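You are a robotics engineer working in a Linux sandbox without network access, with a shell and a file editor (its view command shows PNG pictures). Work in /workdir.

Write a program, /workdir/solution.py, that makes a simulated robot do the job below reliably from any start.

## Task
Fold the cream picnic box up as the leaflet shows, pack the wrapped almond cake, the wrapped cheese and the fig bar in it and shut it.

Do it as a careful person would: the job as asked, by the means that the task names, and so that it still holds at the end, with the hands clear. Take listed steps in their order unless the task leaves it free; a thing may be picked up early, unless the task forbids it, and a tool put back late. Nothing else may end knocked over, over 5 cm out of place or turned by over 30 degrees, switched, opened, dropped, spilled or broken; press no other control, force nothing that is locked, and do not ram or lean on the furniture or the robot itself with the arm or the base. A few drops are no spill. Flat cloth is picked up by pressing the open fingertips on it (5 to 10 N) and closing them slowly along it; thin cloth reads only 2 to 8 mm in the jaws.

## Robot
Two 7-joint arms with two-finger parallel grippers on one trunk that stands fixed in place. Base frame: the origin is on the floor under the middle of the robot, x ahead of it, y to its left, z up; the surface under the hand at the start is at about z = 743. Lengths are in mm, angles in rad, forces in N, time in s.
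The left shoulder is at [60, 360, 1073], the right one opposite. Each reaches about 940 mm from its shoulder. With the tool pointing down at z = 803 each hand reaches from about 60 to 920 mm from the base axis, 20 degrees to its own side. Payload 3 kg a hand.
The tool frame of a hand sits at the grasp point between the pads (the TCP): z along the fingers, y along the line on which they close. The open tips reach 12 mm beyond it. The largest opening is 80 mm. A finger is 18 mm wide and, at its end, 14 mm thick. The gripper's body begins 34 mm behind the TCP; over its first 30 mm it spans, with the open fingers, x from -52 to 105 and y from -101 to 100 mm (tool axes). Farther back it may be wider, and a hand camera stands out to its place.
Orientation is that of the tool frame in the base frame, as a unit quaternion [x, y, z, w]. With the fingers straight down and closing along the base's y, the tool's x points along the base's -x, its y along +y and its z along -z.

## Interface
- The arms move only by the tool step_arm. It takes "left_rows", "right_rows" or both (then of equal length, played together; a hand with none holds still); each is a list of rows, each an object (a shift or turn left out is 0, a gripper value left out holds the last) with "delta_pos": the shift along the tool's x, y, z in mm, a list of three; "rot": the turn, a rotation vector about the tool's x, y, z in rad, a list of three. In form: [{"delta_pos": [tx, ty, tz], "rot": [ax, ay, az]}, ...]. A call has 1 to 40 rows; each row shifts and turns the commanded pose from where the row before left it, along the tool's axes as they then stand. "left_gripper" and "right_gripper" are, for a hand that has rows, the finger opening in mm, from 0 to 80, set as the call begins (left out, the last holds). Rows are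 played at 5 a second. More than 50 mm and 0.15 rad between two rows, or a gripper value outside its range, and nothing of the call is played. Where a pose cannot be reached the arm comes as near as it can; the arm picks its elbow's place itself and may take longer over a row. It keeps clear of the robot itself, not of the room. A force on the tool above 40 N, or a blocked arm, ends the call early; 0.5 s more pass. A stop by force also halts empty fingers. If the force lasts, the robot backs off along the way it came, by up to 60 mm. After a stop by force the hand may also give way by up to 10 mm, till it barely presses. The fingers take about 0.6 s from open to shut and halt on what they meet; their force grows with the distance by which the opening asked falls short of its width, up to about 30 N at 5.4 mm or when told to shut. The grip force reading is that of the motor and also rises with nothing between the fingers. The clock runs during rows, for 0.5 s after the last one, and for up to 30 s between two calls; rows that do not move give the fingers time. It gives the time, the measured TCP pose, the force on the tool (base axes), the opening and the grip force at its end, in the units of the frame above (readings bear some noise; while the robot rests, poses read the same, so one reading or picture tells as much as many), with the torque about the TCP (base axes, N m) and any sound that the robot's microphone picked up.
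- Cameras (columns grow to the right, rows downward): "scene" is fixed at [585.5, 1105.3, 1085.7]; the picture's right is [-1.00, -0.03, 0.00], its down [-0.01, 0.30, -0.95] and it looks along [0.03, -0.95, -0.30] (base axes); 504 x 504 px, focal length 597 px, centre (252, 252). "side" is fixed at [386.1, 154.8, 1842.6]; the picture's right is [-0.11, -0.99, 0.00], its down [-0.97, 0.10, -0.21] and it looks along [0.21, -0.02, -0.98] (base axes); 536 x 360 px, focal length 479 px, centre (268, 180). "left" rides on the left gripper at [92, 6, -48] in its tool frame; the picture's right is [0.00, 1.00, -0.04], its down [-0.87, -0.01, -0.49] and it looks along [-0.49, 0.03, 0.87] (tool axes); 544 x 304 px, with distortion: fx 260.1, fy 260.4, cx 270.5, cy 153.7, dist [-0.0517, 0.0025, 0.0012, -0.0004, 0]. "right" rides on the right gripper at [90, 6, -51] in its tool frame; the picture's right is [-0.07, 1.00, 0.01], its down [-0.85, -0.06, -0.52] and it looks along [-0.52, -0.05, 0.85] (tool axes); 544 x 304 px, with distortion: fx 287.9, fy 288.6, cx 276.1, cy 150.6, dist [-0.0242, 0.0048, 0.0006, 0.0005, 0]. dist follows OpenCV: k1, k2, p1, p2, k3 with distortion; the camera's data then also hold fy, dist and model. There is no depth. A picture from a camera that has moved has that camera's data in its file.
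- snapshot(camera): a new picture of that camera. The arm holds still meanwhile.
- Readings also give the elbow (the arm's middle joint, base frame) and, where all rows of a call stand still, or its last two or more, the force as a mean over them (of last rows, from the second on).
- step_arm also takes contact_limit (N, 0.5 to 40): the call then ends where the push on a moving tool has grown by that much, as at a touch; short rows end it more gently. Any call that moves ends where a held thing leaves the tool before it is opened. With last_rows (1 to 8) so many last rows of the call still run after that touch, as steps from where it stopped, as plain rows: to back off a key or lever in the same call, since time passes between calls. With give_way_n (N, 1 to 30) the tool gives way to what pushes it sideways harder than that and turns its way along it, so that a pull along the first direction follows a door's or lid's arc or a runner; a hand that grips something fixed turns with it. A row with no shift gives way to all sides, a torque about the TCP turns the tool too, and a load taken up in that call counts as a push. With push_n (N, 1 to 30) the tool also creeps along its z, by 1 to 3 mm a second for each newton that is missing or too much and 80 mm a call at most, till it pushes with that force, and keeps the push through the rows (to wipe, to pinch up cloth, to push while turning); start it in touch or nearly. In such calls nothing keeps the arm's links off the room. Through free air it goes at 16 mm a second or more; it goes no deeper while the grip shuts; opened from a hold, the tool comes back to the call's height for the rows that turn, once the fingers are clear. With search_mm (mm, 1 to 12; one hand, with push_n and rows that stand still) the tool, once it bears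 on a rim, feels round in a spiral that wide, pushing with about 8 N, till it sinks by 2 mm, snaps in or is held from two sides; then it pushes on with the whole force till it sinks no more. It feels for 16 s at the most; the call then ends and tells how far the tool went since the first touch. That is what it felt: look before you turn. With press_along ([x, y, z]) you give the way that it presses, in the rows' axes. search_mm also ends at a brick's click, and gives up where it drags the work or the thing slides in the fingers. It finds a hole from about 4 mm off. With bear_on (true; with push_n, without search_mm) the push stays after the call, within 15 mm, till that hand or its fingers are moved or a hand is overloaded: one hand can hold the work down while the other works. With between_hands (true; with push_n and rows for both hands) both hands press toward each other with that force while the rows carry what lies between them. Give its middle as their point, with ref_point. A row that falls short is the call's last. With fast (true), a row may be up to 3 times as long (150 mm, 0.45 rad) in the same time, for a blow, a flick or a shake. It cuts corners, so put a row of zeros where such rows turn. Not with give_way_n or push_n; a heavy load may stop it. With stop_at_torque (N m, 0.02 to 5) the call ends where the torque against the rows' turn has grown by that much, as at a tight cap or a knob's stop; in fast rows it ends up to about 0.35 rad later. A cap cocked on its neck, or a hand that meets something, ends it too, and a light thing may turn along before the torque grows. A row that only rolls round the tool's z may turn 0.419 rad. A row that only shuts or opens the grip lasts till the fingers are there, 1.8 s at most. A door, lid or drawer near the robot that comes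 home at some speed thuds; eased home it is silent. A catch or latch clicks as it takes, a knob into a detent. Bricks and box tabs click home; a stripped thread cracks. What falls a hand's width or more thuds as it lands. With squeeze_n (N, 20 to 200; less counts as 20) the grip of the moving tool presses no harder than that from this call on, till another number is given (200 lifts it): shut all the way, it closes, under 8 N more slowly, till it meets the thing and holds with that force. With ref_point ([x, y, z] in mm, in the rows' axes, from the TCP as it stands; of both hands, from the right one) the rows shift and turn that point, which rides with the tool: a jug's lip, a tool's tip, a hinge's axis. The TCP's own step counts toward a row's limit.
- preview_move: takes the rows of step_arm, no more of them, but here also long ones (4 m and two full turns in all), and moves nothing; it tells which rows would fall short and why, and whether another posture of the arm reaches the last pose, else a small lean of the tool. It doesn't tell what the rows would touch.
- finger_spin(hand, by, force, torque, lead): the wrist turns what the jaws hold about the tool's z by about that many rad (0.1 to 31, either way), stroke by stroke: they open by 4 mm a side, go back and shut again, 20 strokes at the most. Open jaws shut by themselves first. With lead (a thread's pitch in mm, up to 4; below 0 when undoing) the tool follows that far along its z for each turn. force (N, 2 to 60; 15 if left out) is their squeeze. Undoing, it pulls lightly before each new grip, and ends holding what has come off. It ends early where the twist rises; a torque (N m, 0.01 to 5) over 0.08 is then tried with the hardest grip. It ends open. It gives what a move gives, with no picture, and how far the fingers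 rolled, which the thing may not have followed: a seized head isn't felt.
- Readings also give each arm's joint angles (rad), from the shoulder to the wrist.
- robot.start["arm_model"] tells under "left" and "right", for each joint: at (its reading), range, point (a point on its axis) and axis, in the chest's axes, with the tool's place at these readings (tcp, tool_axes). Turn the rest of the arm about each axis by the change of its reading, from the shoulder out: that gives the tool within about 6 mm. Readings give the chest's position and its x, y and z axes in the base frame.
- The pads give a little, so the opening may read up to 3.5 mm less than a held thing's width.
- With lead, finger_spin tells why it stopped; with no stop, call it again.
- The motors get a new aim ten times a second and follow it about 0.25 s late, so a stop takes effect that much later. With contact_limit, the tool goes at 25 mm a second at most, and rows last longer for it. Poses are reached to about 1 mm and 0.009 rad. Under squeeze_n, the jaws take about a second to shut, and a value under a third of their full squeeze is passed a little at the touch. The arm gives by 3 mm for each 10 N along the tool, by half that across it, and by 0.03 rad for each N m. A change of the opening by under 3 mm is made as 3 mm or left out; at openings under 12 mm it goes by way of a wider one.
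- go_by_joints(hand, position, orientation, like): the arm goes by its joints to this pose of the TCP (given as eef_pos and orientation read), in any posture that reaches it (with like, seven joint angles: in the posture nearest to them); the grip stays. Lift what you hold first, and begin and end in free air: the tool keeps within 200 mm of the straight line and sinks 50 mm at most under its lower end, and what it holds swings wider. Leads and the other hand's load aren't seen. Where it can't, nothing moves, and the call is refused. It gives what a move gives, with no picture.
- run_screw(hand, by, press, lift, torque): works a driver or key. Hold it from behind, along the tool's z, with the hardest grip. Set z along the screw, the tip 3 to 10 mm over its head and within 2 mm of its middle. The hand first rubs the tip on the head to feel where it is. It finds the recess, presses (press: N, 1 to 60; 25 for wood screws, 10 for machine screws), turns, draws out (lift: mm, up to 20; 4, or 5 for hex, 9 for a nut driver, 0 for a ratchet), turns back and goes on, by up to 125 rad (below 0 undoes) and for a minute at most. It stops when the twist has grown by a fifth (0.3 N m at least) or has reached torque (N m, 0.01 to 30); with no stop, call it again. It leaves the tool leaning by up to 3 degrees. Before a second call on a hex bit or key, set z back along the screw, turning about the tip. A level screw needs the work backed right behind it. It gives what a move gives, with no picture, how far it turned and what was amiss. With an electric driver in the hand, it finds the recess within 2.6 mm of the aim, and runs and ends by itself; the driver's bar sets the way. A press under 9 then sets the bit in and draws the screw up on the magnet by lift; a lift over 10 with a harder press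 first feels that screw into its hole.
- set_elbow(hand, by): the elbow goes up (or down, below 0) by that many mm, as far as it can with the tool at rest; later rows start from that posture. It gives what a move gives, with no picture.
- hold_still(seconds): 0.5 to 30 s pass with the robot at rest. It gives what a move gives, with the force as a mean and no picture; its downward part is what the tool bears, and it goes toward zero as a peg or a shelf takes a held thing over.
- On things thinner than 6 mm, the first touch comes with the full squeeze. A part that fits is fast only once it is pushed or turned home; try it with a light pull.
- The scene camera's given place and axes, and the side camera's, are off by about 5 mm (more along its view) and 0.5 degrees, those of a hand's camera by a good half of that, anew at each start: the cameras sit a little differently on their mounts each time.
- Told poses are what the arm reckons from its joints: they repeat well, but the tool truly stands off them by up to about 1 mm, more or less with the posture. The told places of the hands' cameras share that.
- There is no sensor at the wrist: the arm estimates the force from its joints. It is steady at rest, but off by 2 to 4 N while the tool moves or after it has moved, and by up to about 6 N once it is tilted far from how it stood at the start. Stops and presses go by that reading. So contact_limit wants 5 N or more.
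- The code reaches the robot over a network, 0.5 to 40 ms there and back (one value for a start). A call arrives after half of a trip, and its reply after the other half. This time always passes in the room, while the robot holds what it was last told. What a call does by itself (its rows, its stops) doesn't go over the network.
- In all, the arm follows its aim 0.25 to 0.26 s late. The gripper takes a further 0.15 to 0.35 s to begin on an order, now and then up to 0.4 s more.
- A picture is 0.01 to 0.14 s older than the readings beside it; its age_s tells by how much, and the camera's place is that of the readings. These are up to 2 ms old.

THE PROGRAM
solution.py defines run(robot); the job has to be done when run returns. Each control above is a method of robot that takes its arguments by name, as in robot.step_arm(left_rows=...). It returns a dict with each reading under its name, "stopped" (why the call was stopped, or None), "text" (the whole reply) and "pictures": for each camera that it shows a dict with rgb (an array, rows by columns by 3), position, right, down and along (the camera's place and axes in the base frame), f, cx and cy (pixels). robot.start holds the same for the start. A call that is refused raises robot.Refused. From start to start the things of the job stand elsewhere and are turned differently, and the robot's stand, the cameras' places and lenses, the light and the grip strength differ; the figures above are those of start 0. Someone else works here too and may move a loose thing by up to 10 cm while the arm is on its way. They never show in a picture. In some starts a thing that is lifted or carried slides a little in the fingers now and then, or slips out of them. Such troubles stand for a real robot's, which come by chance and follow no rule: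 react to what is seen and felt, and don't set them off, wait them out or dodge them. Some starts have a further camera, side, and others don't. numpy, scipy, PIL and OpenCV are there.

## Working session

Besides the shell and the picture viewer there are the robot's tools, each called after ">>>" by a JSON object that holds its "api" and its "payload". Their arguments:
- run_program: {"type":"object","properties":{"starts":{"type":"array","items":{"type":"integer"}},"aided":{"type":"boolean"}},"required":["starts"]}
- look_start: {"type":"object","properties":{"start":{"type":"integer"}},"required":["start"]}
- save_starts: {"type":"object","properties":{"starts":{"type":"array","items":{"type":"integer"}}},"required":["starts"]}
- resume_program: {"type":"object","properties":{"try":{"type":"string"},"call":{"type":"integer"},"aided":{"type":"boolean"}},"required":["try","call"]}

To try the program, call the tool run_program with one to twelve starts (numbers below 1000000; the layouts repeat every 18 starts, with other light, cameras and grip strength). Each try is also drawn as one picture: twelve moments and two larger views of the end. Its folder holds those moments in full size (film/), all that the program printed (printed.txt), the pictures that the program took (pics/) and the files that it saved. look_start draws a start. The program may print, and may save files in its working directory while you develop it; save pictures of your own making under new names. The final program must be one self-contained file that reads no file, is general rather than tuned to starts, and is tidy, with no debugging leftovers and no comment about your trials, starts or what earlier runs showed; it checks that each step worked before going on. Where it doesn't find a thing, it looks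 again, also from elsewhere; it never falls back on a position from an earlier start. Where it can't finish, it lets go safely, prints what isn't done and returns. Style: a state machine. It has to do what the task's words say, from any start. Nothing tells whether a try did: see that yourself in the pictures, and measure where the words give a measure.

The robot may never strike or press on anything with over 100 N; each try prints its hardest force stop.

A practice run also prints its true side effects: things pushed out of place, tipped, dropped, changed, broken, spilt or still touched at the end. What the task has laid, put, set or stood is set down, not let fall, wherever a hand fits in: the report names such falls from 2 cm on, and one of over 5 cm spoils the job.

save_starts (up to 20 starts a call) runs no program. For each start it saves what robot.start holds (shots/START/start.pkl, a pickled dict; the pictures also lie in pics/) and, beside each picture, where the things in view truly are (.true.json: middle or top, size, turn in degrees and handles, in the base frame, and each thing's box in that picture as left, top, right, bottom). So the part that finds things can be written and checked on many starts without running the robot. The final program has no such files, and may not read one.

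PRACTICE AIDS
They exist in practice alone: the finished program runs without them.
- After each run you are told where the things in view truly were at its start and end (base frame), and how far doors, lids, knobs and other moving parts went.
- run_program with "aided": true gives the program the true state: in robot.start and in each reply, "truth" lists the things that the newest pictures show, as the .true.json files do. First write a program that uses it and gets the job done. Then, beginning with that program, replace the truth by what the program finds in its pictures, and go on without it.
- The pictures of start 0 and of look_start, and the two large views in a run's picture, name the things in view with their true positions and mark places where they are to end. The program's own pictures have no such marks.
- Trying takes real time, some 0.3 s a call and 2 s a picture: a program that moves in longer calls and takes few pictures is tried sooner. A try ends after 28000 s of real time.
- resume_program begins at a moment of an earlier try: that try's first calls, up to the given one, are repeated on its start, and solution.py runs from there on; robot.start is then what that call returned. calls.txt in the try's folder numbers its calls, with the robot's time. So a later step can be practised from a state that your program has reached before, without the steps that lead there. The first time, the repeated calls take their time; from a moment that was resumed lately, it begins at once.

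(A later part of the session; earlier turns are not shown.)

View /workdir/runs/082_start7206/film.png

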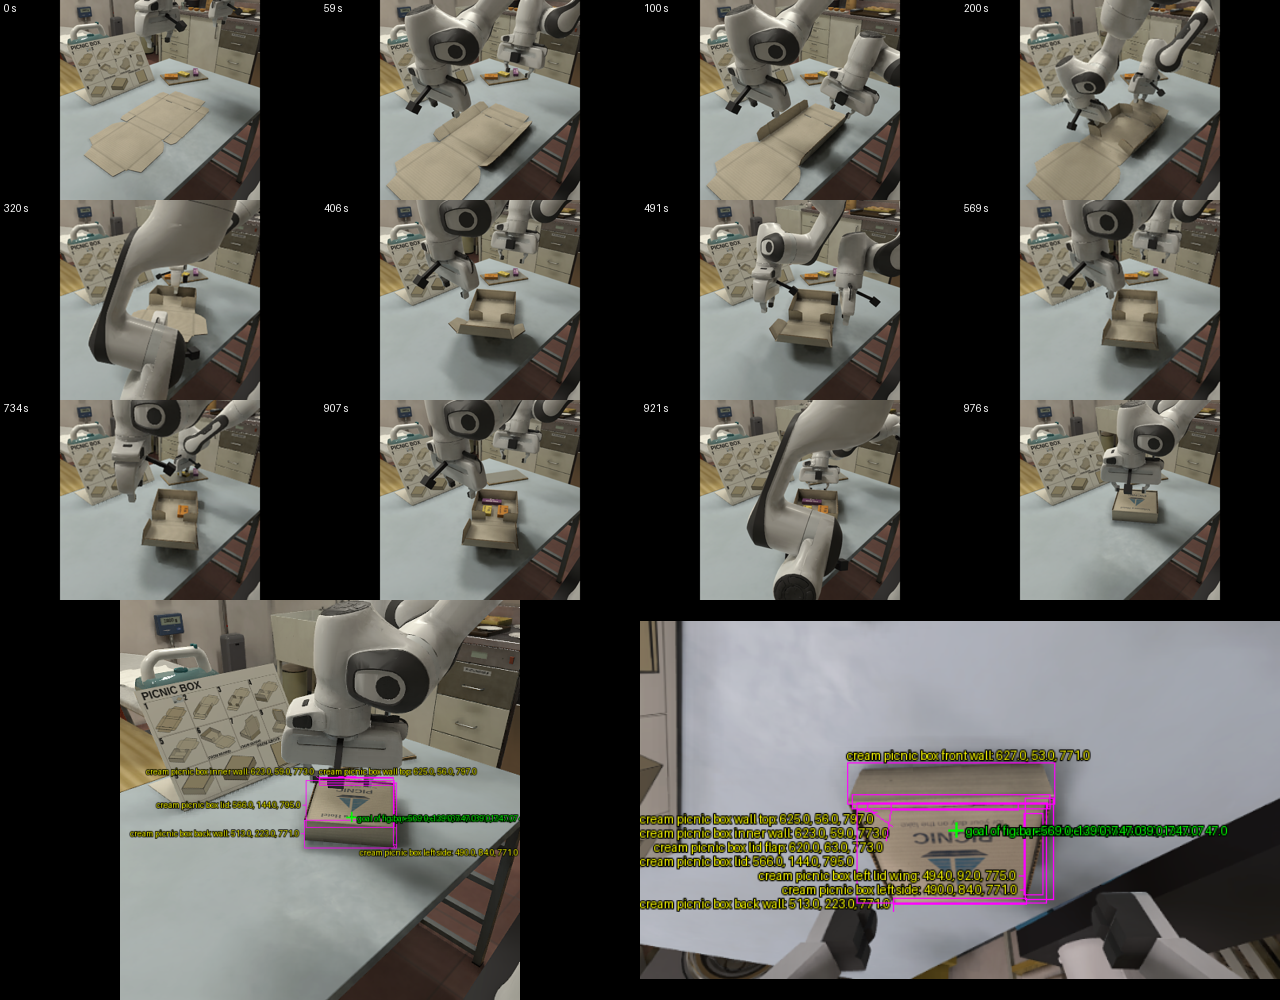

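```bash
cd /workdir && sed -n 760,1130p solution.py
```

```text
LOCKED = {"front": 90, "top": 81, "inner": 98}
CURLED = {"top": 55, "inner": 20}           # the front wall when it has been rolled over and has sprung back
WING_MIDDLE = 254
BOX_ENDS = np.array([(0, FRONT_Y, 0), (0, FLAP_Y, 0)])


class Job:
    """The state machine. Each state is a method that names the next one.

    The find and check states look at how far the job has come and choose the step that is due. The others do that
    step and hand back to them. After a setback the hands let go, and the box is looked for again."""

    def __init__(self, robot):
        self.arms = Arms(robot)
        self.mounts = {camera: np.zeros(6) for camera in (*HANDS, SCENE)}
        self.lens = {}
        for hand in HANDS:
            picture, (position, axes) = robot.start["pictures"][hand], self.arms.pose(hand)
            self.lens[hand] = (picture["position"] - position) @ axes, picture["along"] @ axes
        self.table_level = {hand: 0.0 for hand in HANDS}
        self.box, self.folds, self.blank_views, self.casts = Frame((570, 190, NOMINAL_TABLE), 0), {}, [], {}
        self.locked = self.folded_up = self.carrying = False
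        self.food, self.to_pack, self.room = None, list(SLOTS), {}
        self.state, self.attempt = "find_blank", 0

    def run(self):
        visits = Counter()
        while self.state != "done":
            step = self.state, len(self.to_pack)
            visits[step] += 1
            self.attempt = visits[step]
            if self.attempt > (12 if self.state.startswith(("find", "check", "recover")) else 4):
                self.state = "give_up"
            try:
                self.state = getattr(self, self.state)()
            except Setback as setback:
                print(f"{self.state}: {setback}")
                self.state = "recover"

    # ---- setbacks

    def let_go(self):
        """Put back what is carried, and draw both hands clear; one that steadies the box goes last."""
        if self.carrying:
            self.carrying = False
            self.arms.go(RIGHT, self.arms.shifted(RIGHT, 70 * Z), self.food.grip(75), step=20, free=True)
            self.set_down(self.food.frame)
        heights = {hand: self.arms.point(hand)[2] - self.box.origin[2] for hand in HANDS}
        if max(heights.values()) < 100 and not self.arms.pinching:
            self.arms.part(35)
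        for hand in sorted(HANDS, key=lambda hand: hand in self.arms.pinching):
            self.arms.go(hand, self.arms.aim[hand], gap=max(30, self.arms.gap(hand) + 16), free=True)
            self.arms.withdraw(hand, 40, max(0, 260 - heights[hand]))
        for hand in (RIGHT, LEFT):
            self.arms.go(hand, self.arms.home[hand], free=True)
            self.arms.unwind(hand)

    def recover(self):
        self.let_go()
        if not self.folds:
            return "find_blank"
        self.box_has_moved()
        return "check_lid" if self.locked else "check_tray"

    def give_up(self):
        undone = [] if self.folded_up else ["folding the box"]
        undone += [f"packing the {name}" for name in self.to_pack] + ["shutting the lid"]
        print("Not done:", ", ".join(undone))
        try:
            self.let_go()
        except Setback as setback:
            print(f"The hands may not be clear: {setback}")
        return "done"

    # ---- looking

    def view(self, camera):
        if camera in HANDS:
            self.arms.wait(0.5)
        return View(camera, self.arms.call("snapshot", camera=camera)["pictures"][camera], self.mounts)

    def look(self, targets, distance, slant):
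        """Views for {hand: (point, yaw)}: its camera looks at the point from that distance, slant off the vertical."""
        paths = {}
        for hand, (point, yaw) in targets.items():
            place, along = self.lens[hand]
            axes = rot(Z, yaw) @ rot(Y, np.degrees(np.arccos(along[2])) - slant) @ DOWN
            paths[hand] = [(point - axes @ (place + distance * along), axes)]
        self.arms.move(paths, gap=80, free=True)
        for hand in targets:
            self.arms.unwind(hand)
        return [self.view(hand) for hand in targets]

    def survey(self, left, right, slant=43):
        """Views from all cameras; each hand looks at (a point of the box, from that yaw)."""
        targets = {hand: (self.box.world(point), yaw) for hand, (point, yaw) in zip(HANDS, (left, right))}
        return self.look(targets, 330, slant) + [self.view(SCENE)]

    def survey_tray(self):
        return self.survey(((0, 60, 0), self.box.yaw - 90), ((0, -60, 0), self.box.yaw + 90))

    def sight(self, views, frame, folds, loose=(), **options):
        sighting = Sighting(views, BOX, frame, folds, loose, **options)
        require(sighting.agreement() > 0.36, "the box does not look as expected")
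        self.box, self.folds = sighting.frame, sighting.values

    def measure(self, views, *panels):
        """Update the box's frame and the angles of these panels."""
        unsure = [name for panel in panels for name in carried_by(panel)]
        frame = Sighting(views, BOX, self.box, self.folds, ignored=unsure, reaches=(28, 14, 7, 4)).frame
        folds = dict(self.folds)
        for panel in panels:
            folds.update(likeliest(views, frame, folds, panel, self.guesses(panel)))
        self.sight(views, frame, folds, [panel for panel in panels if not panel.endswith("ear")], reaches=(8, 4, 3))

    def guesses(self, panel):
        """The angles at which a panel may stand, with those of the panels that it has been folded together with."""
        if panel == "front" and "top" in self.folds:
            rolls = dict.fromkeys(CURLED, 0), CURLED
            return [{"front": angle, **roll} for angle in sweep(35, 70, 2.5) for roll in rolls]
        if panel == "back" and self.folds.get("lid", 0) > 0:
            return [{"back": back, "lid": lid} for back in sweep(0, 90, 10) for lid in sweep(0, 90, 10)]
        return [{panel: angle} for angle in sweep(-7.5, 105, 2.5)]

    def short_of(self, panels, angle):
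        return [panel for panel in panels if self.folds.get(panel, 0) < angle]

    def box_has_moved(self):
        """Whether the scene camera shows the box elsewhere; if so, its frame follows."""
        scene = self.view(SCENE)
        here = Sighting([scene], BOX, self.box, self.folds, reaches=(2,))
        best = Sighting([scene], BOX, scan_for_box(scene, self.box, self.folds, 180, 60), self.folds)
        shift = np.linalg.norm(self.box.local(best.frame.world(BOX_ENDS)) - BOX_ENDS, axis=1).max()
        moved = shift > 12 and best.agreement() > max(here.agreement() + 0.2, 0.4)
        if moved:
            self.box = best.frame
        return moved

    def check_box_in_place(self):
        require(not self.box_has_moved(), "the box has been moved")

    def pinch(self, hand, approach, grip):
        self.arms.go(hand, approach, gap=54, free=True)
        self.check_box_in_place()
        self.arms.go(hand, grip, step=15)
        self.arms.pinch(hand)

    def release(self, hand):
        self.arms.grip(hand, 40)
        self.arms.withdraw(hand, 40, 60)

    # ---- the flat blank

    def find_blank(self):
        def candidates():
            yield self.view(SCENE)
            for y in (230, 120):
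                yield from self.look({LEFT: (np.array([600, y, NOMINAL_TABLE]), -20)}, 520, 15)

        for view in candidates():
            frame = scan_for_box(view, Frame((570, 190, NOMINAL_TABLE), 0), {}, 240, 88)
            sighting = Sighting([view], BOX, frame, {}, height_doubt=10)
            if sighting.agreement() > 0.55:
                break
        else:
            raise Setback("the flat box is not to be seen")
        self.box = sighting.frame
        views = self.survey(((0, 110, 0), -90), ((0, -20, 0), 90))
        views += self.survey(((0, 200, 0), -15), ((0, -90, 0), 15), slant=30)
        self.mounts.update({camera: np.zeros(6) for camera in self.mounts})
        self.sight(views, self.box, {}, height_doubt=10, calibrate=True, reaches=(30, 12, 6, 3))
        for part in (views[:3], views[3:]):
            require(Sighting(part, BOX, self.box, {}, reaches=(2,)).agreement() > 0.6, "the views of the box disagree")
        self.blank_views = views
        self.casts = {camera: card_cast([v for v in views if v.camera == camera], self.box) for camera in self.mounts}
        return "crease_sides" if self.room_between_arms() > 5 else "turn_blank"

    def room_between_arms(self):
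        """The angle by which the near side lies to the right of the left arm when that reaches for the far side."""
        x, y = self.box.world((SIDE_X + SIDE_DEPTH, 0, 0))[:2] - SHOULDER[LEFT]
        return self.box.yaw - np.degrees(np.arctan2(y, x))

    def turn_blank(self):
        """Push the lid's end of the blank toward the robot, so that it swings round its other end."""
        squeeze = Squeeze(self.arms, self.box.at((0, 225, 0)), WINGS, self.table_level)
        beside = Stance(squeeze.edge + 8, 5, -12)
        self.arms.go(RIGHT, self.arms.shifted(RIGHT, -120 * Y), free=True)
        approach = beside._replace(x=60, z=120), beside._replace(z=40)
        self.arms.go(LEFT, *[squeeze.pose(LEFT, stance) for stance in approach], gap=0)
        self.check_box_in_place()
        self.arms.go(LEFT, squeeze.pose(LEFT, beside), step=6)
        self.arms.touch_down(LEFT)
        beside = beside._replace(z=squeeze.contact(LEFT)[2] + 0.9)
        self.arms.go(LEFT, squeeze.pose(LEFT, beside._replace(z=beside.z + 1)))
        turns = sweep(0, 15 - self.room_between_arms(), 1)
        self.arms.go(LEFT, *[squeeze.pose(LEFT, beside, squeeze.frame.swung((0, -370, 0), yaw=a)) for a in turns])
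        self.arms.withdraw(LEFT, 40, 100)
        return "find_blank"

    def crease_sides(self):
        """Take the blank by its side edges, carry it to the work place, and squeeze it till both creases buckle."""
        squeeze = Squeeze(self.arms, self.box, SIDES, self.table_level)
        edge = squeeze.edge
        beside = Stance(edge + 6, 4, -2.5)
        self.arms.move({LEFT: [self.box.pose((100, 200, 200))], RIGHT: [self.box.pose((-170, -90, 60))]}, free=True)
        self.arms.go(RIGHT, squeeze.pose(RIGHT, beside._replace(z=20)), step=20)
        self.arms.go(LEFT, self.box.pose((130, 0, 140)), squeeze.pose(LEFT, beside._replace(z=20)), step=25)
        self.check_box_in_place()
        squeeze.go(beside, step=5, free=True)
        self.arms.touch_down(*HANDS)
        levels = [squeeze.contact(hand)[2] for hand in HANDS]
        self.table_level.update(zip(HANDS, levels - np.mean(levels)))
        squeeze.frame = self.box = self.box.at((0, 0, np.mean(levels)))
        squeeze.go(beside._replace(z=1.8), step=1.5, free=True)
        self.sight(self.blank_views, self.box, {}, calibrate=True, reaches=(6, 3))
        squeeze.frame = self.box
        lifted, held = Stance(edge, 6, -2.5, push=7), Stance(edge, 20, -8, up=12, push=9)
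        squeeze.go(beside._replace(z=0.5), Stance(edge + 0.5, 0.5, -2.5), lifted._replace(z=1), lifted, step=1.5)
        # The edges walk up the fingers: the blank hangs on one finger of each hand while the other takes hold deeper.
        squeeze.go(Stance(edge, 6, -2.5, push=7, finger=42, swivel=3),
                   Stance(edge, 28, -2.5, push=7, finger=42, swivel=3, roll=15),
                   Stance(edge, 28, -2.5, push=7, finger=42, roll=15),
                   Stance(edge, 20, -2.5, up=14, push=8, finger=-42, swivel=-3, roll=15),
                   Stance(edge, 28, -2.5, up=14, push=8, finger=-42, swivel=-3, roll=-7),
                   Stance(edge, 28, -2.5, up=14, push=8, finger=-42, roll=-7),
                   held, step=4, turn=2.3)
        squeeze.check_hold(held)
        squeeze.carry(held, [self.box.toward(TRAY_PLACE, share) for share in sweep(0, 1, 0.1)])
        squeeze.check_hold(held)
        self.box, self.folds = squeeze.frame, dict.fromkeys(SIDES.panels, 36)
        squeeze.go(held._replace(z=16, push=16), squeeze.buckling(18, -8, 270, 24), step=1.5)
        squeeze.go(*[squeeze.buckling(a, (a - 44) / 3, min(330, 15 * a), 24) for a in sweep(20, 62, 3)])
        eased = squeeze.ease(60, 36)
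        squeeze.go(eased._replace(x=edge + 5), Stance(edge, 130), step=20)
        return "check_tray"

    # ---- the tray

    def check_tray(self):
        self.measure(self.survey_tray(), *SIDES.panels, *BACK_EARS)
        if len(self.short_of(SIDES.panels, 8)) == 2:
            self.folds = {}
            return "find_blank"
        if self.short_of(SIDES.panels, SIDES.enough) and len(self.short_of(BACK_EARS, 30)) == 2:
            return "raise_sides"
        if not self.box.near(TRAY_PLACE):
            return "move_box"
        if "top" in self.folds and not self.short_of(SIDES.panels, 84):
            return "straddle_front"
        return "fold_back_ears" if self.short_of(BACK_EARS, 83) else "hold_tray"

    def raise_sides(self):
        squeeze = Squeeze(self.arms, self.box, SIDES, self.table_level)
        self.arms.move({LEFT: [self.box.pose((150, 200, 200))], RIGHT: [self.box.pose((-170, -190, 170))]}, free=True)
        squeeze.hover(self.folds)
        self.check_box_in_place()
        squeeze.nip([self.box.toward(TRAY_PLACE, share) for share in sweep(0, 1, 0.34)])
        self.box = squeeze.frame
        self.folds.update(dict.fromkeys(SIDES.panels, 76))
        squeeze.overfold(66)
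        squeeze.go(Stance(135, 25), Stance(140, 130), step=20)
        return "check_tray"

    def side_grip(self, sign, y, tilt, reach=27, lift=0, lean=10):
        """The pose that pinches the far (sign 1) or the near side wall, the camera over the tray."""
        wall = rot(Y, sign * lean)
        point = (sign * SIDE_X, y, CARD / 2 + lift) + wall @ (0, 0, reach)
        return self.box.pose(point, wall @ rot(X, -tilt) @ rot(Z, -90 * sign))

    def near_grip(self, reach=27, **changes):
        return self.side_grip(-1, -60, -10, reach, **changes)

    def far_grip(self, reach=27, **changes):
        return self.side_grip(1, 60, 15, reach, **changes)

    def rim_grip(self, reach=20, lift=0):
        return self.box.pose((0, RIM_Y, reach + lift), RIM_TURN)

    def carry_box(self, frames):
        """The poses of the right hand that take the box, which it pinches, along these frames."""
        position, axes = self.arms.aim[RIGHT]
        return [(frame.world(self.box.local(position)), frame.axes @ self.box.axes.T @ axes) for frame in frames]

    def move_box(self):
        place, grip = (LID_PLACE, self.rim_grip) if self.locked else (TRAY_PLACE, self.near_grip)
        self.arms.go(LEFT, self.arms.shifted(LEFT, 100 * Y + 40 * Z), free=True)
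        self.pinch(RIGHT, grip(100), grip())
        frames = [self.box.toward(place, share) for share in sweep(0, 1, 0.1)]
        self.arms.go(RIGHT, *self.carry_box([frame.at(3 * Z) for frame in frames] + frames[-1:]), step=12, turn=2.5)
        self.box = frames[-1]
        self.release(RIGHT)
        return "check_lid" if self.locked else "check_tray"

    def fold_ear(self, hand, ear, top):
        """Sweep an ear inward past square with the shut fingers, and let its crease set."""
        side, _, (_, end, _), _ = PANELS[ear]
        sign, wall = PANELS[side][2][0], self.folds[side]
        wall_is_free = sign == end

        def behind(angle, lift=0):
            """The fingers lean with a free wall and slide toward it, lest they push it upright and drive the ear into
            the floor. They turn a narrow flank to such a wall, and to the leaflet on the far side."""
            if wall_is_free:
                height, yaw = 18, 15
                reach, lean = np.interp(angle, (15, 90), (52, 29)), np.interp(angle, (95, 135), (14, 0))
            else:
                height, yaw = 30, np.interp(angle, (-25, 60), (20, 90)) if sign > 0 else -90
                reach, lean = 36, 0
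            x = SIDE_X + (height - CARD) * cosd(wall) + 15 * cosd(angle) - reach * sind(angle)
            y = EAR_Y + reach * cosd(angle) + 15 * sind(angle)
            turn = rot(Y, sign * lean) @ rot(X, -10 * end) @ rot(Z, yaw)
            return self.box.pose((sign * x, end * y, height + lift), turn)

        self.arms.go(hand, behind(-30, 70), gap=0, free=True)
        self.arms.go(hand, *[behind(a) for a in sweep(-30, top, 8)], step=20)
        self.folds[ear] = 0.575 * top
        self.arms.wait(4)
        self.arms.go(hand, *[behind(a) for a in sweep(top, 50, 18)], behind(50, 80), step=20)

    def fold_back_ears(self):
        self.pinch(RIGHT, self.near_grip(110), self.near_grip())
        for ear in self.short_of(BACK_EARS, 83):
            self.fold_ear(LEFT, ear, BACK_EARS[ear])
        self.release(RIGHT)
        return "check_tray"

    # ---- the front wall

    def hold_tray(self):
        self.pinch(LEFT, self.far_grip(110), self.far_grip())
        self.folds["far side"] = 80
        return "check_front" if "front" in self.folds else "fold_front_ears"

    def check_front(self):
        target = self.box.world((-20, -110, 30))
        views = [self.look({RIGHT: (target, self.box.yaw + yaw)}, 290, 40)[0] for yaw in (90, 20)]
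        self.measure(views + [self.view(SCENE)], "front", *FRONT_EARS)
        if self.folds["front"] > 35:
            return "roll_front"
        return "fold_front_ears" if self.short_of(FRONT_EARS, 58) else "raise_front"

    def fold_front_ears(self):
        for ear in self.short_of(FRONT_EARS, 58):
            self.fold_ear(RIGHT, ear, FRONT_EARS[ear])
        return "check_front"

    def raise_front(self):
        """Lift the tray by its far wall, slip a finger under the front wall's edge and swing it up."""
        def pad(y, z):
            return self.box.pose((55, y, z), rot(X, 25), (0, -22, -4))

        def under(angle, reach):
            return pad(*folded("front", (0, FRONT_Y - reach, 0), {"front": angle})[1:])

        self.arms.go(RIGHT, pad(-226, 100), gap=44, free=True)
        self.arms.go(LEFT, self.far_grip(lift=32), step=6)
        self.arms.go(RIGHT, pad(-226, 26), step=12)
        self.arms.go(RIGHT, pad(-211, 26), step=5)
        self.arms.move({LEFT: [self.far_grip(lift=lift) for lift in np.linspace(32, 0, 8)],
                        RIGHT: [under(a, 109) for a in np.linspace(14, 22, 8)]})
        self.arms.go(RIGHT, *[under(a, 107) for a in sweep(25, 92, 4)])
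        self.folds.update(front=48)
        self.arms.wait(3)
        self.arms.go(RIGHT, *[under(a, 108) for a in sweep(88, 46, 6)], pad(-190, 76), pad(-200, 130))
        return "check_front"

    def roll_front(self):
        """Push the front wall up and roll it over, one finger keeping the near side wall upright."""
        def straddle(x, y, z, tilt):
            turn = rot(Z, 40) @ rot(X, -tilt)
            return self.box.pose((x + 80 * sind(40) * cosd(tilt), y, z), turn, (-FINGER_HALF, -40, 12))
```

```bash
cd /workdir && sed -n 1130,1484p solution.py
```

```text
            return self.box.pose((x + 80 * sind(40) * cosd(tilt), y, z), turn, (-FINGER_HALF, -40, 12))

        def rising(angle):
            tilt = np.interp(angle, (50, 80), (20, 37))
            return straddle(-128, -110 - 109 * cosd(angle), 109 * sind(angle) - 14, tilt)

        def rolling(angle):
            reach = np.interp(angle, (50, 95), (43, 55))
            _, y, z = folded("top", (0, TOP_Y - reach, 0), {"front": 90, "top": angle})
            return straddle(-99.3, y, z, max(2, np.degrees(np.arcsin((z - 46) / 80))))

        self.arms.move({LEFT: [self.far_grip(lean=1)], RIGHT: [straddle(-128, -205, 150, 20)]}, step=25)
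        self.arms.go(RIGHT, straddle(-128, -205, 66, 20), step=25, free=True)
        if self.folds.get("top"):
            over_curl = (-128, -142, 52), (-99.3, -142, 52), (-99.3, -90, 53), (-99.3, -72, 48), (-99.3, -56, 35)
            self.arms.go(RIGHT, *[straddle(*point, 5) for point in over_curl], step=5)
        else:
            self.arms.go(RIGHT, *[rising(a) for a in sweep(50, 90, 5)], straddle(-128, -106, 95, 37))
            self.arms.go(RIGHT, straddle(-99, -104, 95, 37), step=5)
            self.folds.update(CURLED)
            self.arms.go(RIGHT, *[rolling(a) for a in sweep(6, 102, 6)])

        position, axes = self.arms.aim[RIGHT]
        x, y, z = self.box.local(position + axes @ (0, -46.5, 12))

        def pinning(yaw, gap=80):
            return self.box.pose((x, y, z), rot(Z, yaw), (0, -gap / 2 - 6.5, 12))

        self.arms.go(RIGHT, *[pinning(yaw) for yaw in sweep(47, 180, 7.5)])
        for gap in np.linspace(80, y + 98, 7)[1:]:
            self.arms.go(RIGHT, pinning(180, gap), gap=gap)
        self.arms.go(RIGHT, self.astride(y / 2 - 59, 31, 0), step=3)
        self.arms.go(RIGHT, self.astride(-94, 22, 0), gap=30)
        return "lock_front"

    def astride(self, y, z, tilt):
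        """The pose with a finger on either side of the rolled wall."""
        return self.box.pose((-50, y, z), rot(X, tilt) @ RIM_TURN)

    def straddle_front(self):
        """Take hold again of a front wall that has stayed rolled over, and so keeps both sides upright."""
        self.folds.update(LOCKED)
        self.pinch(LEFT, self.far_grip(110, lean=1), self.far_grip(lean=1))
        self.arms.go(RIGHT, self.astride(RIM_Y, 100, 0), gap=50, free=True)
        self.arms.go(RIGHT, self.astride(RIM_Y, 24, 0), step=15)
        return "lock_front"

    def get_past_rim(self):
        """Lift a finger that has caught on the rim, and come down to the same aim leaning away from it."""
        self.arms.go(RIGHT, self.astride(-95, 36, 3), self.astride(-96, 20, 3), self.arms.aim[RIGHT], step=3, turn=3)
        require(self.arms.lag(RIGHT) < 7, "the fingers have caught on the rim")

    def lock_front(self):
        """Pinch the rolled wall and rock the hand: forward lifts the tabs over their slots, back drives them in."""
        for lift_first in (True, False, False, True, False):
            if lift_first:
                self.arms.go(RIGHT, self.astride(-96, 17, -12), step=3, turn=3)
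                if self.arms.lag(RIGHT) > 7:
                    self.get_past_rim()
                self.arms.go(RIGHT, *[self.astride(-99, 17, -12)] * 3, gap=0)
                self.arms.go(RIGHT, self.astride(-97, 18, -4), self.astride(-97, 19, 2), turn=1.5)
                self.arms.wait(3)
                self.arms.go(RIGHT, self.astride(-97, 19, 9), turn=1.2)
            else:
                self.arms.go(RIGHT, self.astride(-97, 19, 4), step=3, turn=3)
                self.arms.grip(RIGHT, 0)
            self.arms.go(RIGHT, self.astride(-98, 18, 0), self.astride(-100, 17, -7), turn=1.2)
            self.arms.grip(RIGHT, 20)
            self.arms.go(RIGHT, self.astride(RIM_Y, 14, 0), self.astride(RIM_Y, 4, 0), step=1.5)
            if self.arms.clicks >= 2:
                break
        require(self.arms.clicks >= 2, "the front wall's tabs have not clicked")
        self.locked = True
        self.folds.update(dict.fromkeys((*SIDES.panels, *FRONT_EARS), 89), **LOCKED)
        self.arms.grip(RIGHT, 40)
        self.arms.withdraw(RIGHT, 90)
        self.release(LEFT)
        self.measure(self.survey_tray())
        return "move_box"

    # ---- the lid

    def check_lid(self):
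        views = self.survey(((0, 220, 60), self.box.yaw - 130), ((0, 60, 30), self.box.yaw + 70))
        swung = self.folds.get("lid", 0) > 0
        self.measure(views, "back", *["lid"] * swung)
        self.measure(views, "flap", *WINGS.panels)
        if not self.box.near(LID_PLACE):
            return "move_box"
        if not self.folded_up:
            if self.folds["back"] < 15 or self.folds["flap"] < 25:
                return "fold_back"
            if self.short_of(WINGS.panels, 12):
                return "crease_wings"
            if self.short_of(WINGS.panels, WINGS.enough):
                return "raise_wings"
        self.folded_up = True
        return "find_food" if self.to_pack else "shut_lid"

    def fold_back(self):
        """Tip the tray so that the flap can be pinched, then fold the back wall and the flap by it."""
        def tipped(share):
            return flat.at((0, 0, 15 * np.sqrt(share))).swung((0, FRONT_Y, 0), pitch=17 * share)

        def flap_grip(back, lid, flap, reach=18, share=0):
            point = folded("flap", (0, FLAP_Y + reach, CARD / 2), {"back": back, "lid": lid, "flap": flap})
            return tipped(share).pose(point, rot(X, back + lid + flap - 90))

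        flat, shares = self.box, sweep(0, 1, 0.07) ** 2
        hanging = self.folds["back"] - 2.7, -2, self.folds["flap"] * (self.folds["flap"] > 12)
        self.pinch(RIGHT, self.rim_grip(90), self.rim_grip())
        tipping = self.carry_box([tipped(s) for s in shares])
        self.arms.go(LEFT, flat.pose((0, 330, 260), rot(X, -45)), flap_grip(*hanging, 110, 1), gap=80, free=True)
        self.arms.go(RIGHT, *tipping)
        self.arms.go(LEFT, flap_grip(*hanging, 18, 1), step=15)
        self.arms.pinch(LEFT)
        self.arms.move({LEFT: [flap_grip(15 - 15 * s, 10 - 10 * s, 0, 19 - s, s) for s in shares[::-1]],
                        RIGHT: tipping[::-1]})
        self.arms.go(LEFT, *[flap_grip(a, 15, -5, 19) for a in sweep(18, 86, 4)])
        self.folds.update(back=26, lid=-2)
        self.arms.wait(3)
        self.arms.go(LEFT, *[flap_grip(a, 10, 0) for a in sweep(85, 45, 5)],
                     *[flap_grip(45, 10, a) for a in sweep(5, 105, 5)])
        self.folds.update(flap=54)
        self.arms.wait(3)
        self.arms.go(LEFT, *[flap_grip(45, 10, a) for a in sweep(100, 55, 5)],
                     *[flap_grip(a, -2, 54) for a in sweep(51, 27, 3)])
        self.arms.grip(LEFT, 60)
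        self.arms.withdraw(LEFT, 85)
        self.release(RIGHT)
        return "check_lid"

    def lid_frames(self, first, last):
        """The frames of the lid, at the middle of its wings, as it swings about the back crease."""
        level = self.box.at((0, WING_MIDDLE, 0))
        return [level.swung((0, BACK_Y - WING_MIDDLE, 0), pitch=pitch) for pitch in sweep(first, last, 2.4)]

    def crease_wings(self):
        """Press the lid flat, which tips the tray up, and squeeze it till the creases of both wings buckle."""
        frames = self.lid_frames(0, self.folds["back"] - 3)
        squeeze = Squeeze(self.arms, frames[0], WINGS, self.table_level)
        edge = squeeze.edge
        # Swivelled, the raised finger of each hand presses the lid flat while the other comes down beside the wing.
        over = Stance(edge + 6, 18, -2.5, up=12, finger=-31, swivel=15, roll=20)
        held = Stance(edge, 16, -8, up=12, push=9, roll=2)
        for hand in HANDS:
            self.arms.go(hand, squeeze.pose(hand, over._replace(z=150, lean=0)), gap=60, free=True)
        self.check_box_in_place()
        squeeze.go(over._replace(z=80, lean=0), step=25)
        squeeze.go(over, step=6)
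        squeeze.go(over._replace(x=edge, push=5), step=2)
        squeeze.go(over._replace(x=edge, push=5, swivel=0),
                   Stance(edge, 14, -2.5, up=12, push=5, finger=-43, swivel=-10, roll=20),
                   Stance(edge, 14, -2.5, up=12, push=5, finger=-43, swivel=-10, roll=6),
                   Stance(edge, 14, -2.5, up=12, push=6, finger=-43, roll=6),
                   held, step=4, turn=2.5)
        squeeze.check_hold(held)
        bent = squeeze.buckling(16, -9, 310, 22)
        squeeze.go(Stance(edge, 13, -9, up=12, push=16), bent, step=1.5)
        squeeze.go(*[bent._replace(push=push) for push in (25, 27, 27)])
        squeeze.go(*[squeeze.buckling(a, (a - 45) / 3, 310, 27) for a in (*sweep(17, 32, 1), *sweep(35, 62, 3))])
        self.folds.update(dict.fromkeys(WINGS.panels, 36))
        eased = squeeze.ease(60, 48)
        squeeze.carry(eased, frames)
        squeeze.go(eased._replace(x=edge + 5, z=eased.z - 5), Stance(edge + 5, 130), step=15)
        return "check_lid"

    def raise_wings(self):
        frames = self.lid_frames(self.folds["back"] - 1.5, 0)
        squeeze = Squeeze(self.arms, frames[0], WINGS, self.table_level)
        self.arms.go(LEFT, frames[0].pose((150, 30, 170)), free=True)
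        squeeze.hover(self.folds)
        self.check_box_in_place()
        squeeze.nip(frames)
        self.folds.update(dict.fromkeys(WINGS.panels, 88))
        squeeze.overfold(108)
        squeeze.carry(squeeze.pushing(108, 0), frames[:0:-1])
        squeeze.go(Stance(125, 25, 10), Stance(140, 130), step=15)
        return "check_lid"

    # ---- packing

    def find_food(self):
        """Find the next food; one that lies too close to another for the fingers waits for a later turn."""
        def next_food():
            return max(self.to_pack, key=lambda name: min(self.room.get(name, 2), 2))

        name, table, views = next_food(), self.box.origin[2], []
        self.arms.go(LEFT, self.box.pose((100, 330, 260)), free=True)
        for x, y, yaw in ((620, -170, 0), (600, -230, 70), (550, -380, -20), (560, 100, 60)):
            views += self.look({RIGHT: (np.array([x, y, table]), yaw)}, 420, 25)
            frame, score = spot_food(name, views, self.casts, table)
            if score > 0.75:
                break
        require(score > 0.3, f"the {name} is not to be seen")
        views = [self.look({RIGHT: (frame.origin, yaw)}, 230, 35)[0] for yaw in (-30, 30, 95)]
        foods = {other: Food(other, views, self.casts, table) for other in SLOTS}
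        self.food = foods.pop(name)
        if not self.food.found:
            return "find_food"
        self.room[name] = self.food.choose_grip([food for food in foods.values() if food.found])
        return "pick_food" if next_food() == name else "find_food"

    def jaws_press(self):
        """Whether the grip force, which reads noisily, is enough to lift a food; each attempt asks for more."""
        forces = [self.arms.grip_force(RIGHT)]
        while len(forces) < 5 and np.mean(forces) > 0.25:
            self.arms.wait(0.5)
            forces.append(self.arms.grip_force(RIGHT))
        return np.mean(forces) > LEAST_GRIP[self.food.name] + 0.2 * (self.attempt - 1)

    def grip_gently(self):
        """Close in tiny steps till the jaws just press, also with the food lifted: a millimetre more would crush it.

        The jaws make no small moves, so they open again before each step. The cake is too soft to be felt for sure,
        so they close on it only as far as its width allows."""
        deepest = 0.7 + 0.3 * self.attempt if self.food.name == CAKE else 4
        for gap in np.arange(self.food.loose_gap() - 6, self.food.width - deepest, -0.2):
            self.arms.go(RIGHT, self.food.grip(GRIP_HEIGHT), step=3, gap=gap + 4.5)
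            self.arms.grip(RIGHT, gap)
            if self.jaws_press():
                self.arms.go(RIGHT, self.food.grip(GRIP_HEIGHT + 4), step=3)
                if self.jaws_press():
                    break

    def pick_food(self):
        food = self.food
        self.arms.go(RIGHT, food.grip(100), food.grip(50), free=True)
        view = self.view(RIGHT)
        if food.likeness(view, food.frame) < 0.4:
            return self.leave_food("has been moved")
        food.refit(view)
        self.arms.go(RIGHT, food.grip(30), gap=food.loose_gap(), free=True)
        if food.likeness(self.view(RIGHT), food.frame) < 0.4:
            return self.leave_food("has been moved")
        self.arms.go(RIGHT, food.grip(13), step=3)
        if self.arms.lag(RIGHT) > 2.5:
            self.room[food.name] = -np.inf
            return self.leave_food("has no room for the fingers")
        self.grip_gently()
        self.arms.go(RIGHT, food.grip(24), step=4)
        self.arms.wait(1)
        view = self.view(RIGHT)
        if food.likeness(view, food.held(self.arms.pose(RIGHT))) < max(0.25, food.likeness(view, food.frame)):
            return self.leave_food("has not come up")
        self.carrying = True
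        return "place_food"

    def leave_food(self, reason):
        print(f"The {self.food.name} {reason}.")
        self.carrying = False
        self.arms.grip(RIGHT, max(self.arms.gap(RIGHT), self.food.loose_gap()))
        self.arms.withdraw(RIGHT, 100)
        return "find_food"

    def set_down(self, frame):
        self.arms.go(RIGHT, self.food.grip(28, frame), step=15, free=True)
        self.arms.go(RIGHT, self.food.grip(GRIP_HEIGHT + 1, frame), step=4)
        self.arms.grip(RIGHT, self.arms.gap(RIGHT) + 8)
        self.carrying = False
        self.arms.withdraw(RIGHT, 85)

    def place_food(self):
        food, (x, y, yaw) = self.food, SLOTS[self.food.name]
        slot = Frame(self.box.world((x, y, CARD)), self.box.yaw + yaw)
        above = food.grip(75, slot)
        self.arms.go(RIGHT, self.arms.shifted(RIGHT, Z * (above[0] - self.arms.aim[RIGHT][0])), above, step=20, turn=6)
        if self.box_has_moved():
            return "place_food"
        if food.likeness(self.view(RIGHT), food.held(self.arms.pose(RIGHT))) < 0.25:
            return self.leave_food("has slipped")
        self.set_down(slot)
        if food.likeness(self.view(RIGHT), slot) < 0.25:
            return self.leave_food("is not in its place")
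        self.to_pack.remove(food.name)
        self.room.clear()
        return "find_food" if self.to_pack else "check_lid"

    # ---- shutting

    def shut_lid(self):
        """Swing the lid over with the left hand, tuck the flap in with the right, and press the lid home."""
        def bends(swing, flap=0):
            back = min(90, swing - np.interp(swing, (24, 98), (-2, 8)))
            return {"back": back, "lid": swing - back, "flap": flap}

        def on_lid(swing, reach, off=0):
            return folded("lid", (0, LID_Y + reach, -off), bends(swing))

        def hooking(swing, reach=173, tilt=None):
            tilt = tilt or np.interp(swing, (24, 90, 120, 150), (58, 10, 10, 36))
            off = 20 * np.tan(np.radians(max(0, 90 - swing - tilt)))
            return self.box.pose(on_lid(swing, reach, off), rot(X, -tilt), (0, 40, 12))

        def pressing(swing, tilt=None):
            """One finger presses on the lid; without a tilt given, the other stands behind the back wall."""
            point = on_lid(swing, 70)
            tilt = tilt or np.degrees(np.arccos((BACK_Y + 2 - point[1]) / 80))
            return self.box.pose(point, rot(X, -tilt), (0, -40, 12))

        def in_front(y, z):
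            return self.box.pose((0, y, z), FRONT_TURN, (-FINGER_HALF, 0, 12))

        def tucking(swing, flap):
            reach = min(30, on_lid(swing, FLAP_Y - LID_Y, -CARD / 2)[2] - 71)
            return in_front(*folded("flap", (0, FLAP_Y + reach, 0), bends(swing, flap))[1:])

        below = np.clip(self.folds["back"] - 8, 12, 17)
        self.arms.go(RIGHT, in_front(-150, 110), gap=60, free=True)
        self.arms.set_elbow(RIGHT, self.box.origin[2] + 350)
        self.arms.go(RIGHT, in_front(-135, 75), free=True)
        self.check_box_in_place()
        self.arms.go(RIGHT, in_front(-120, 42), in_front(FRONT_Y - 3, 42), step=10)
        self.arms.go(LEFT, self.box.pose((0, 400, 260), rot(X, -30)), hooking(below, 260), gap=80, free=True)
        self.check_box_in_place()
        self.arms.go(LEFT, hooking(below), step=20)
        self.arms.go(LEFT, *[hooking(a) for a in sweep(below + 3, 120, 3.5)])
        self.folds.update(back=52, lid=45)
        self.arms.go(RIGHT, in_front(-170, 50), in_front(-190, 115), step=25)
        self.arms.go(LEFT, *[hooking(a) for a in sweep(123, 150, 3)])
        self.arms.go(LEFT, hooking(150, 95), hooking(150, 90, 27), pressing(150, 27), step=10)
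        self.arms.go(LEFT, pressing(150), pressing(156), pressing(161), step=4, turn=3)
        self.arms.go(RIGHT, tucking(161, 30), step=20)
        self.arms.go(RIGHT, *[tucking(161, a) for a in sweep(36, 102, 6)])
        swings = sweep(162, 171, 1)
        self.arms.move({LEFT: [pressing(a) for a in swings], RIGHT: [tucking(a, 102) for a in swings]})
        self.arms.go(RIGHT, in_front(-110, 75), in_front(-110, 110), step=8)
        self.arms.go(LEFT, *[pressing(a) for a in sweep(172, 179, 1)])
        self.press_lid()
        self.arms.withdraw(LEFT, 60, 100)
        return "check_shut"

    def press_lid(self):
        def over_flap(z):
            return self.box.pose((0, -78, z), FRONT_TURN, (FINGER_HALF, 0, 12))

        self.arms.go(RIGHT, over_flap(100), gap=60, step=20, free=True)
        self.arms.go(RIGHT, over_flap(66), step=10)
        self.arms.go(RIGHT, over_flap(52), step=2)
        self.arms.wait(4)
        self.arms.go(RIGHT, over_flap(70), step=10)
        self.arms.withdraw(RIGHT, 100)
        return "check_shut"

    def check_shut(self):
        views, folds = self.survey_tray(), {**self.folds, "back": 88, "lid": 92, "flap": 87}
        folds.update(likeliest(views, self.box, folds, "lid", self.guesses("lid")))
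        shut = Sighting(views, BOX, self.box, folds, ["lid"], reaches=(20, 10, 5, 3))
        if shut.agreement() < 0.65 or shut.values["lid"] < 78:
            return "check_lid"
        return "done" if shut.values["lid"] > 87 else "press_lid"


def run(robot):
    Job(robot).run()
```

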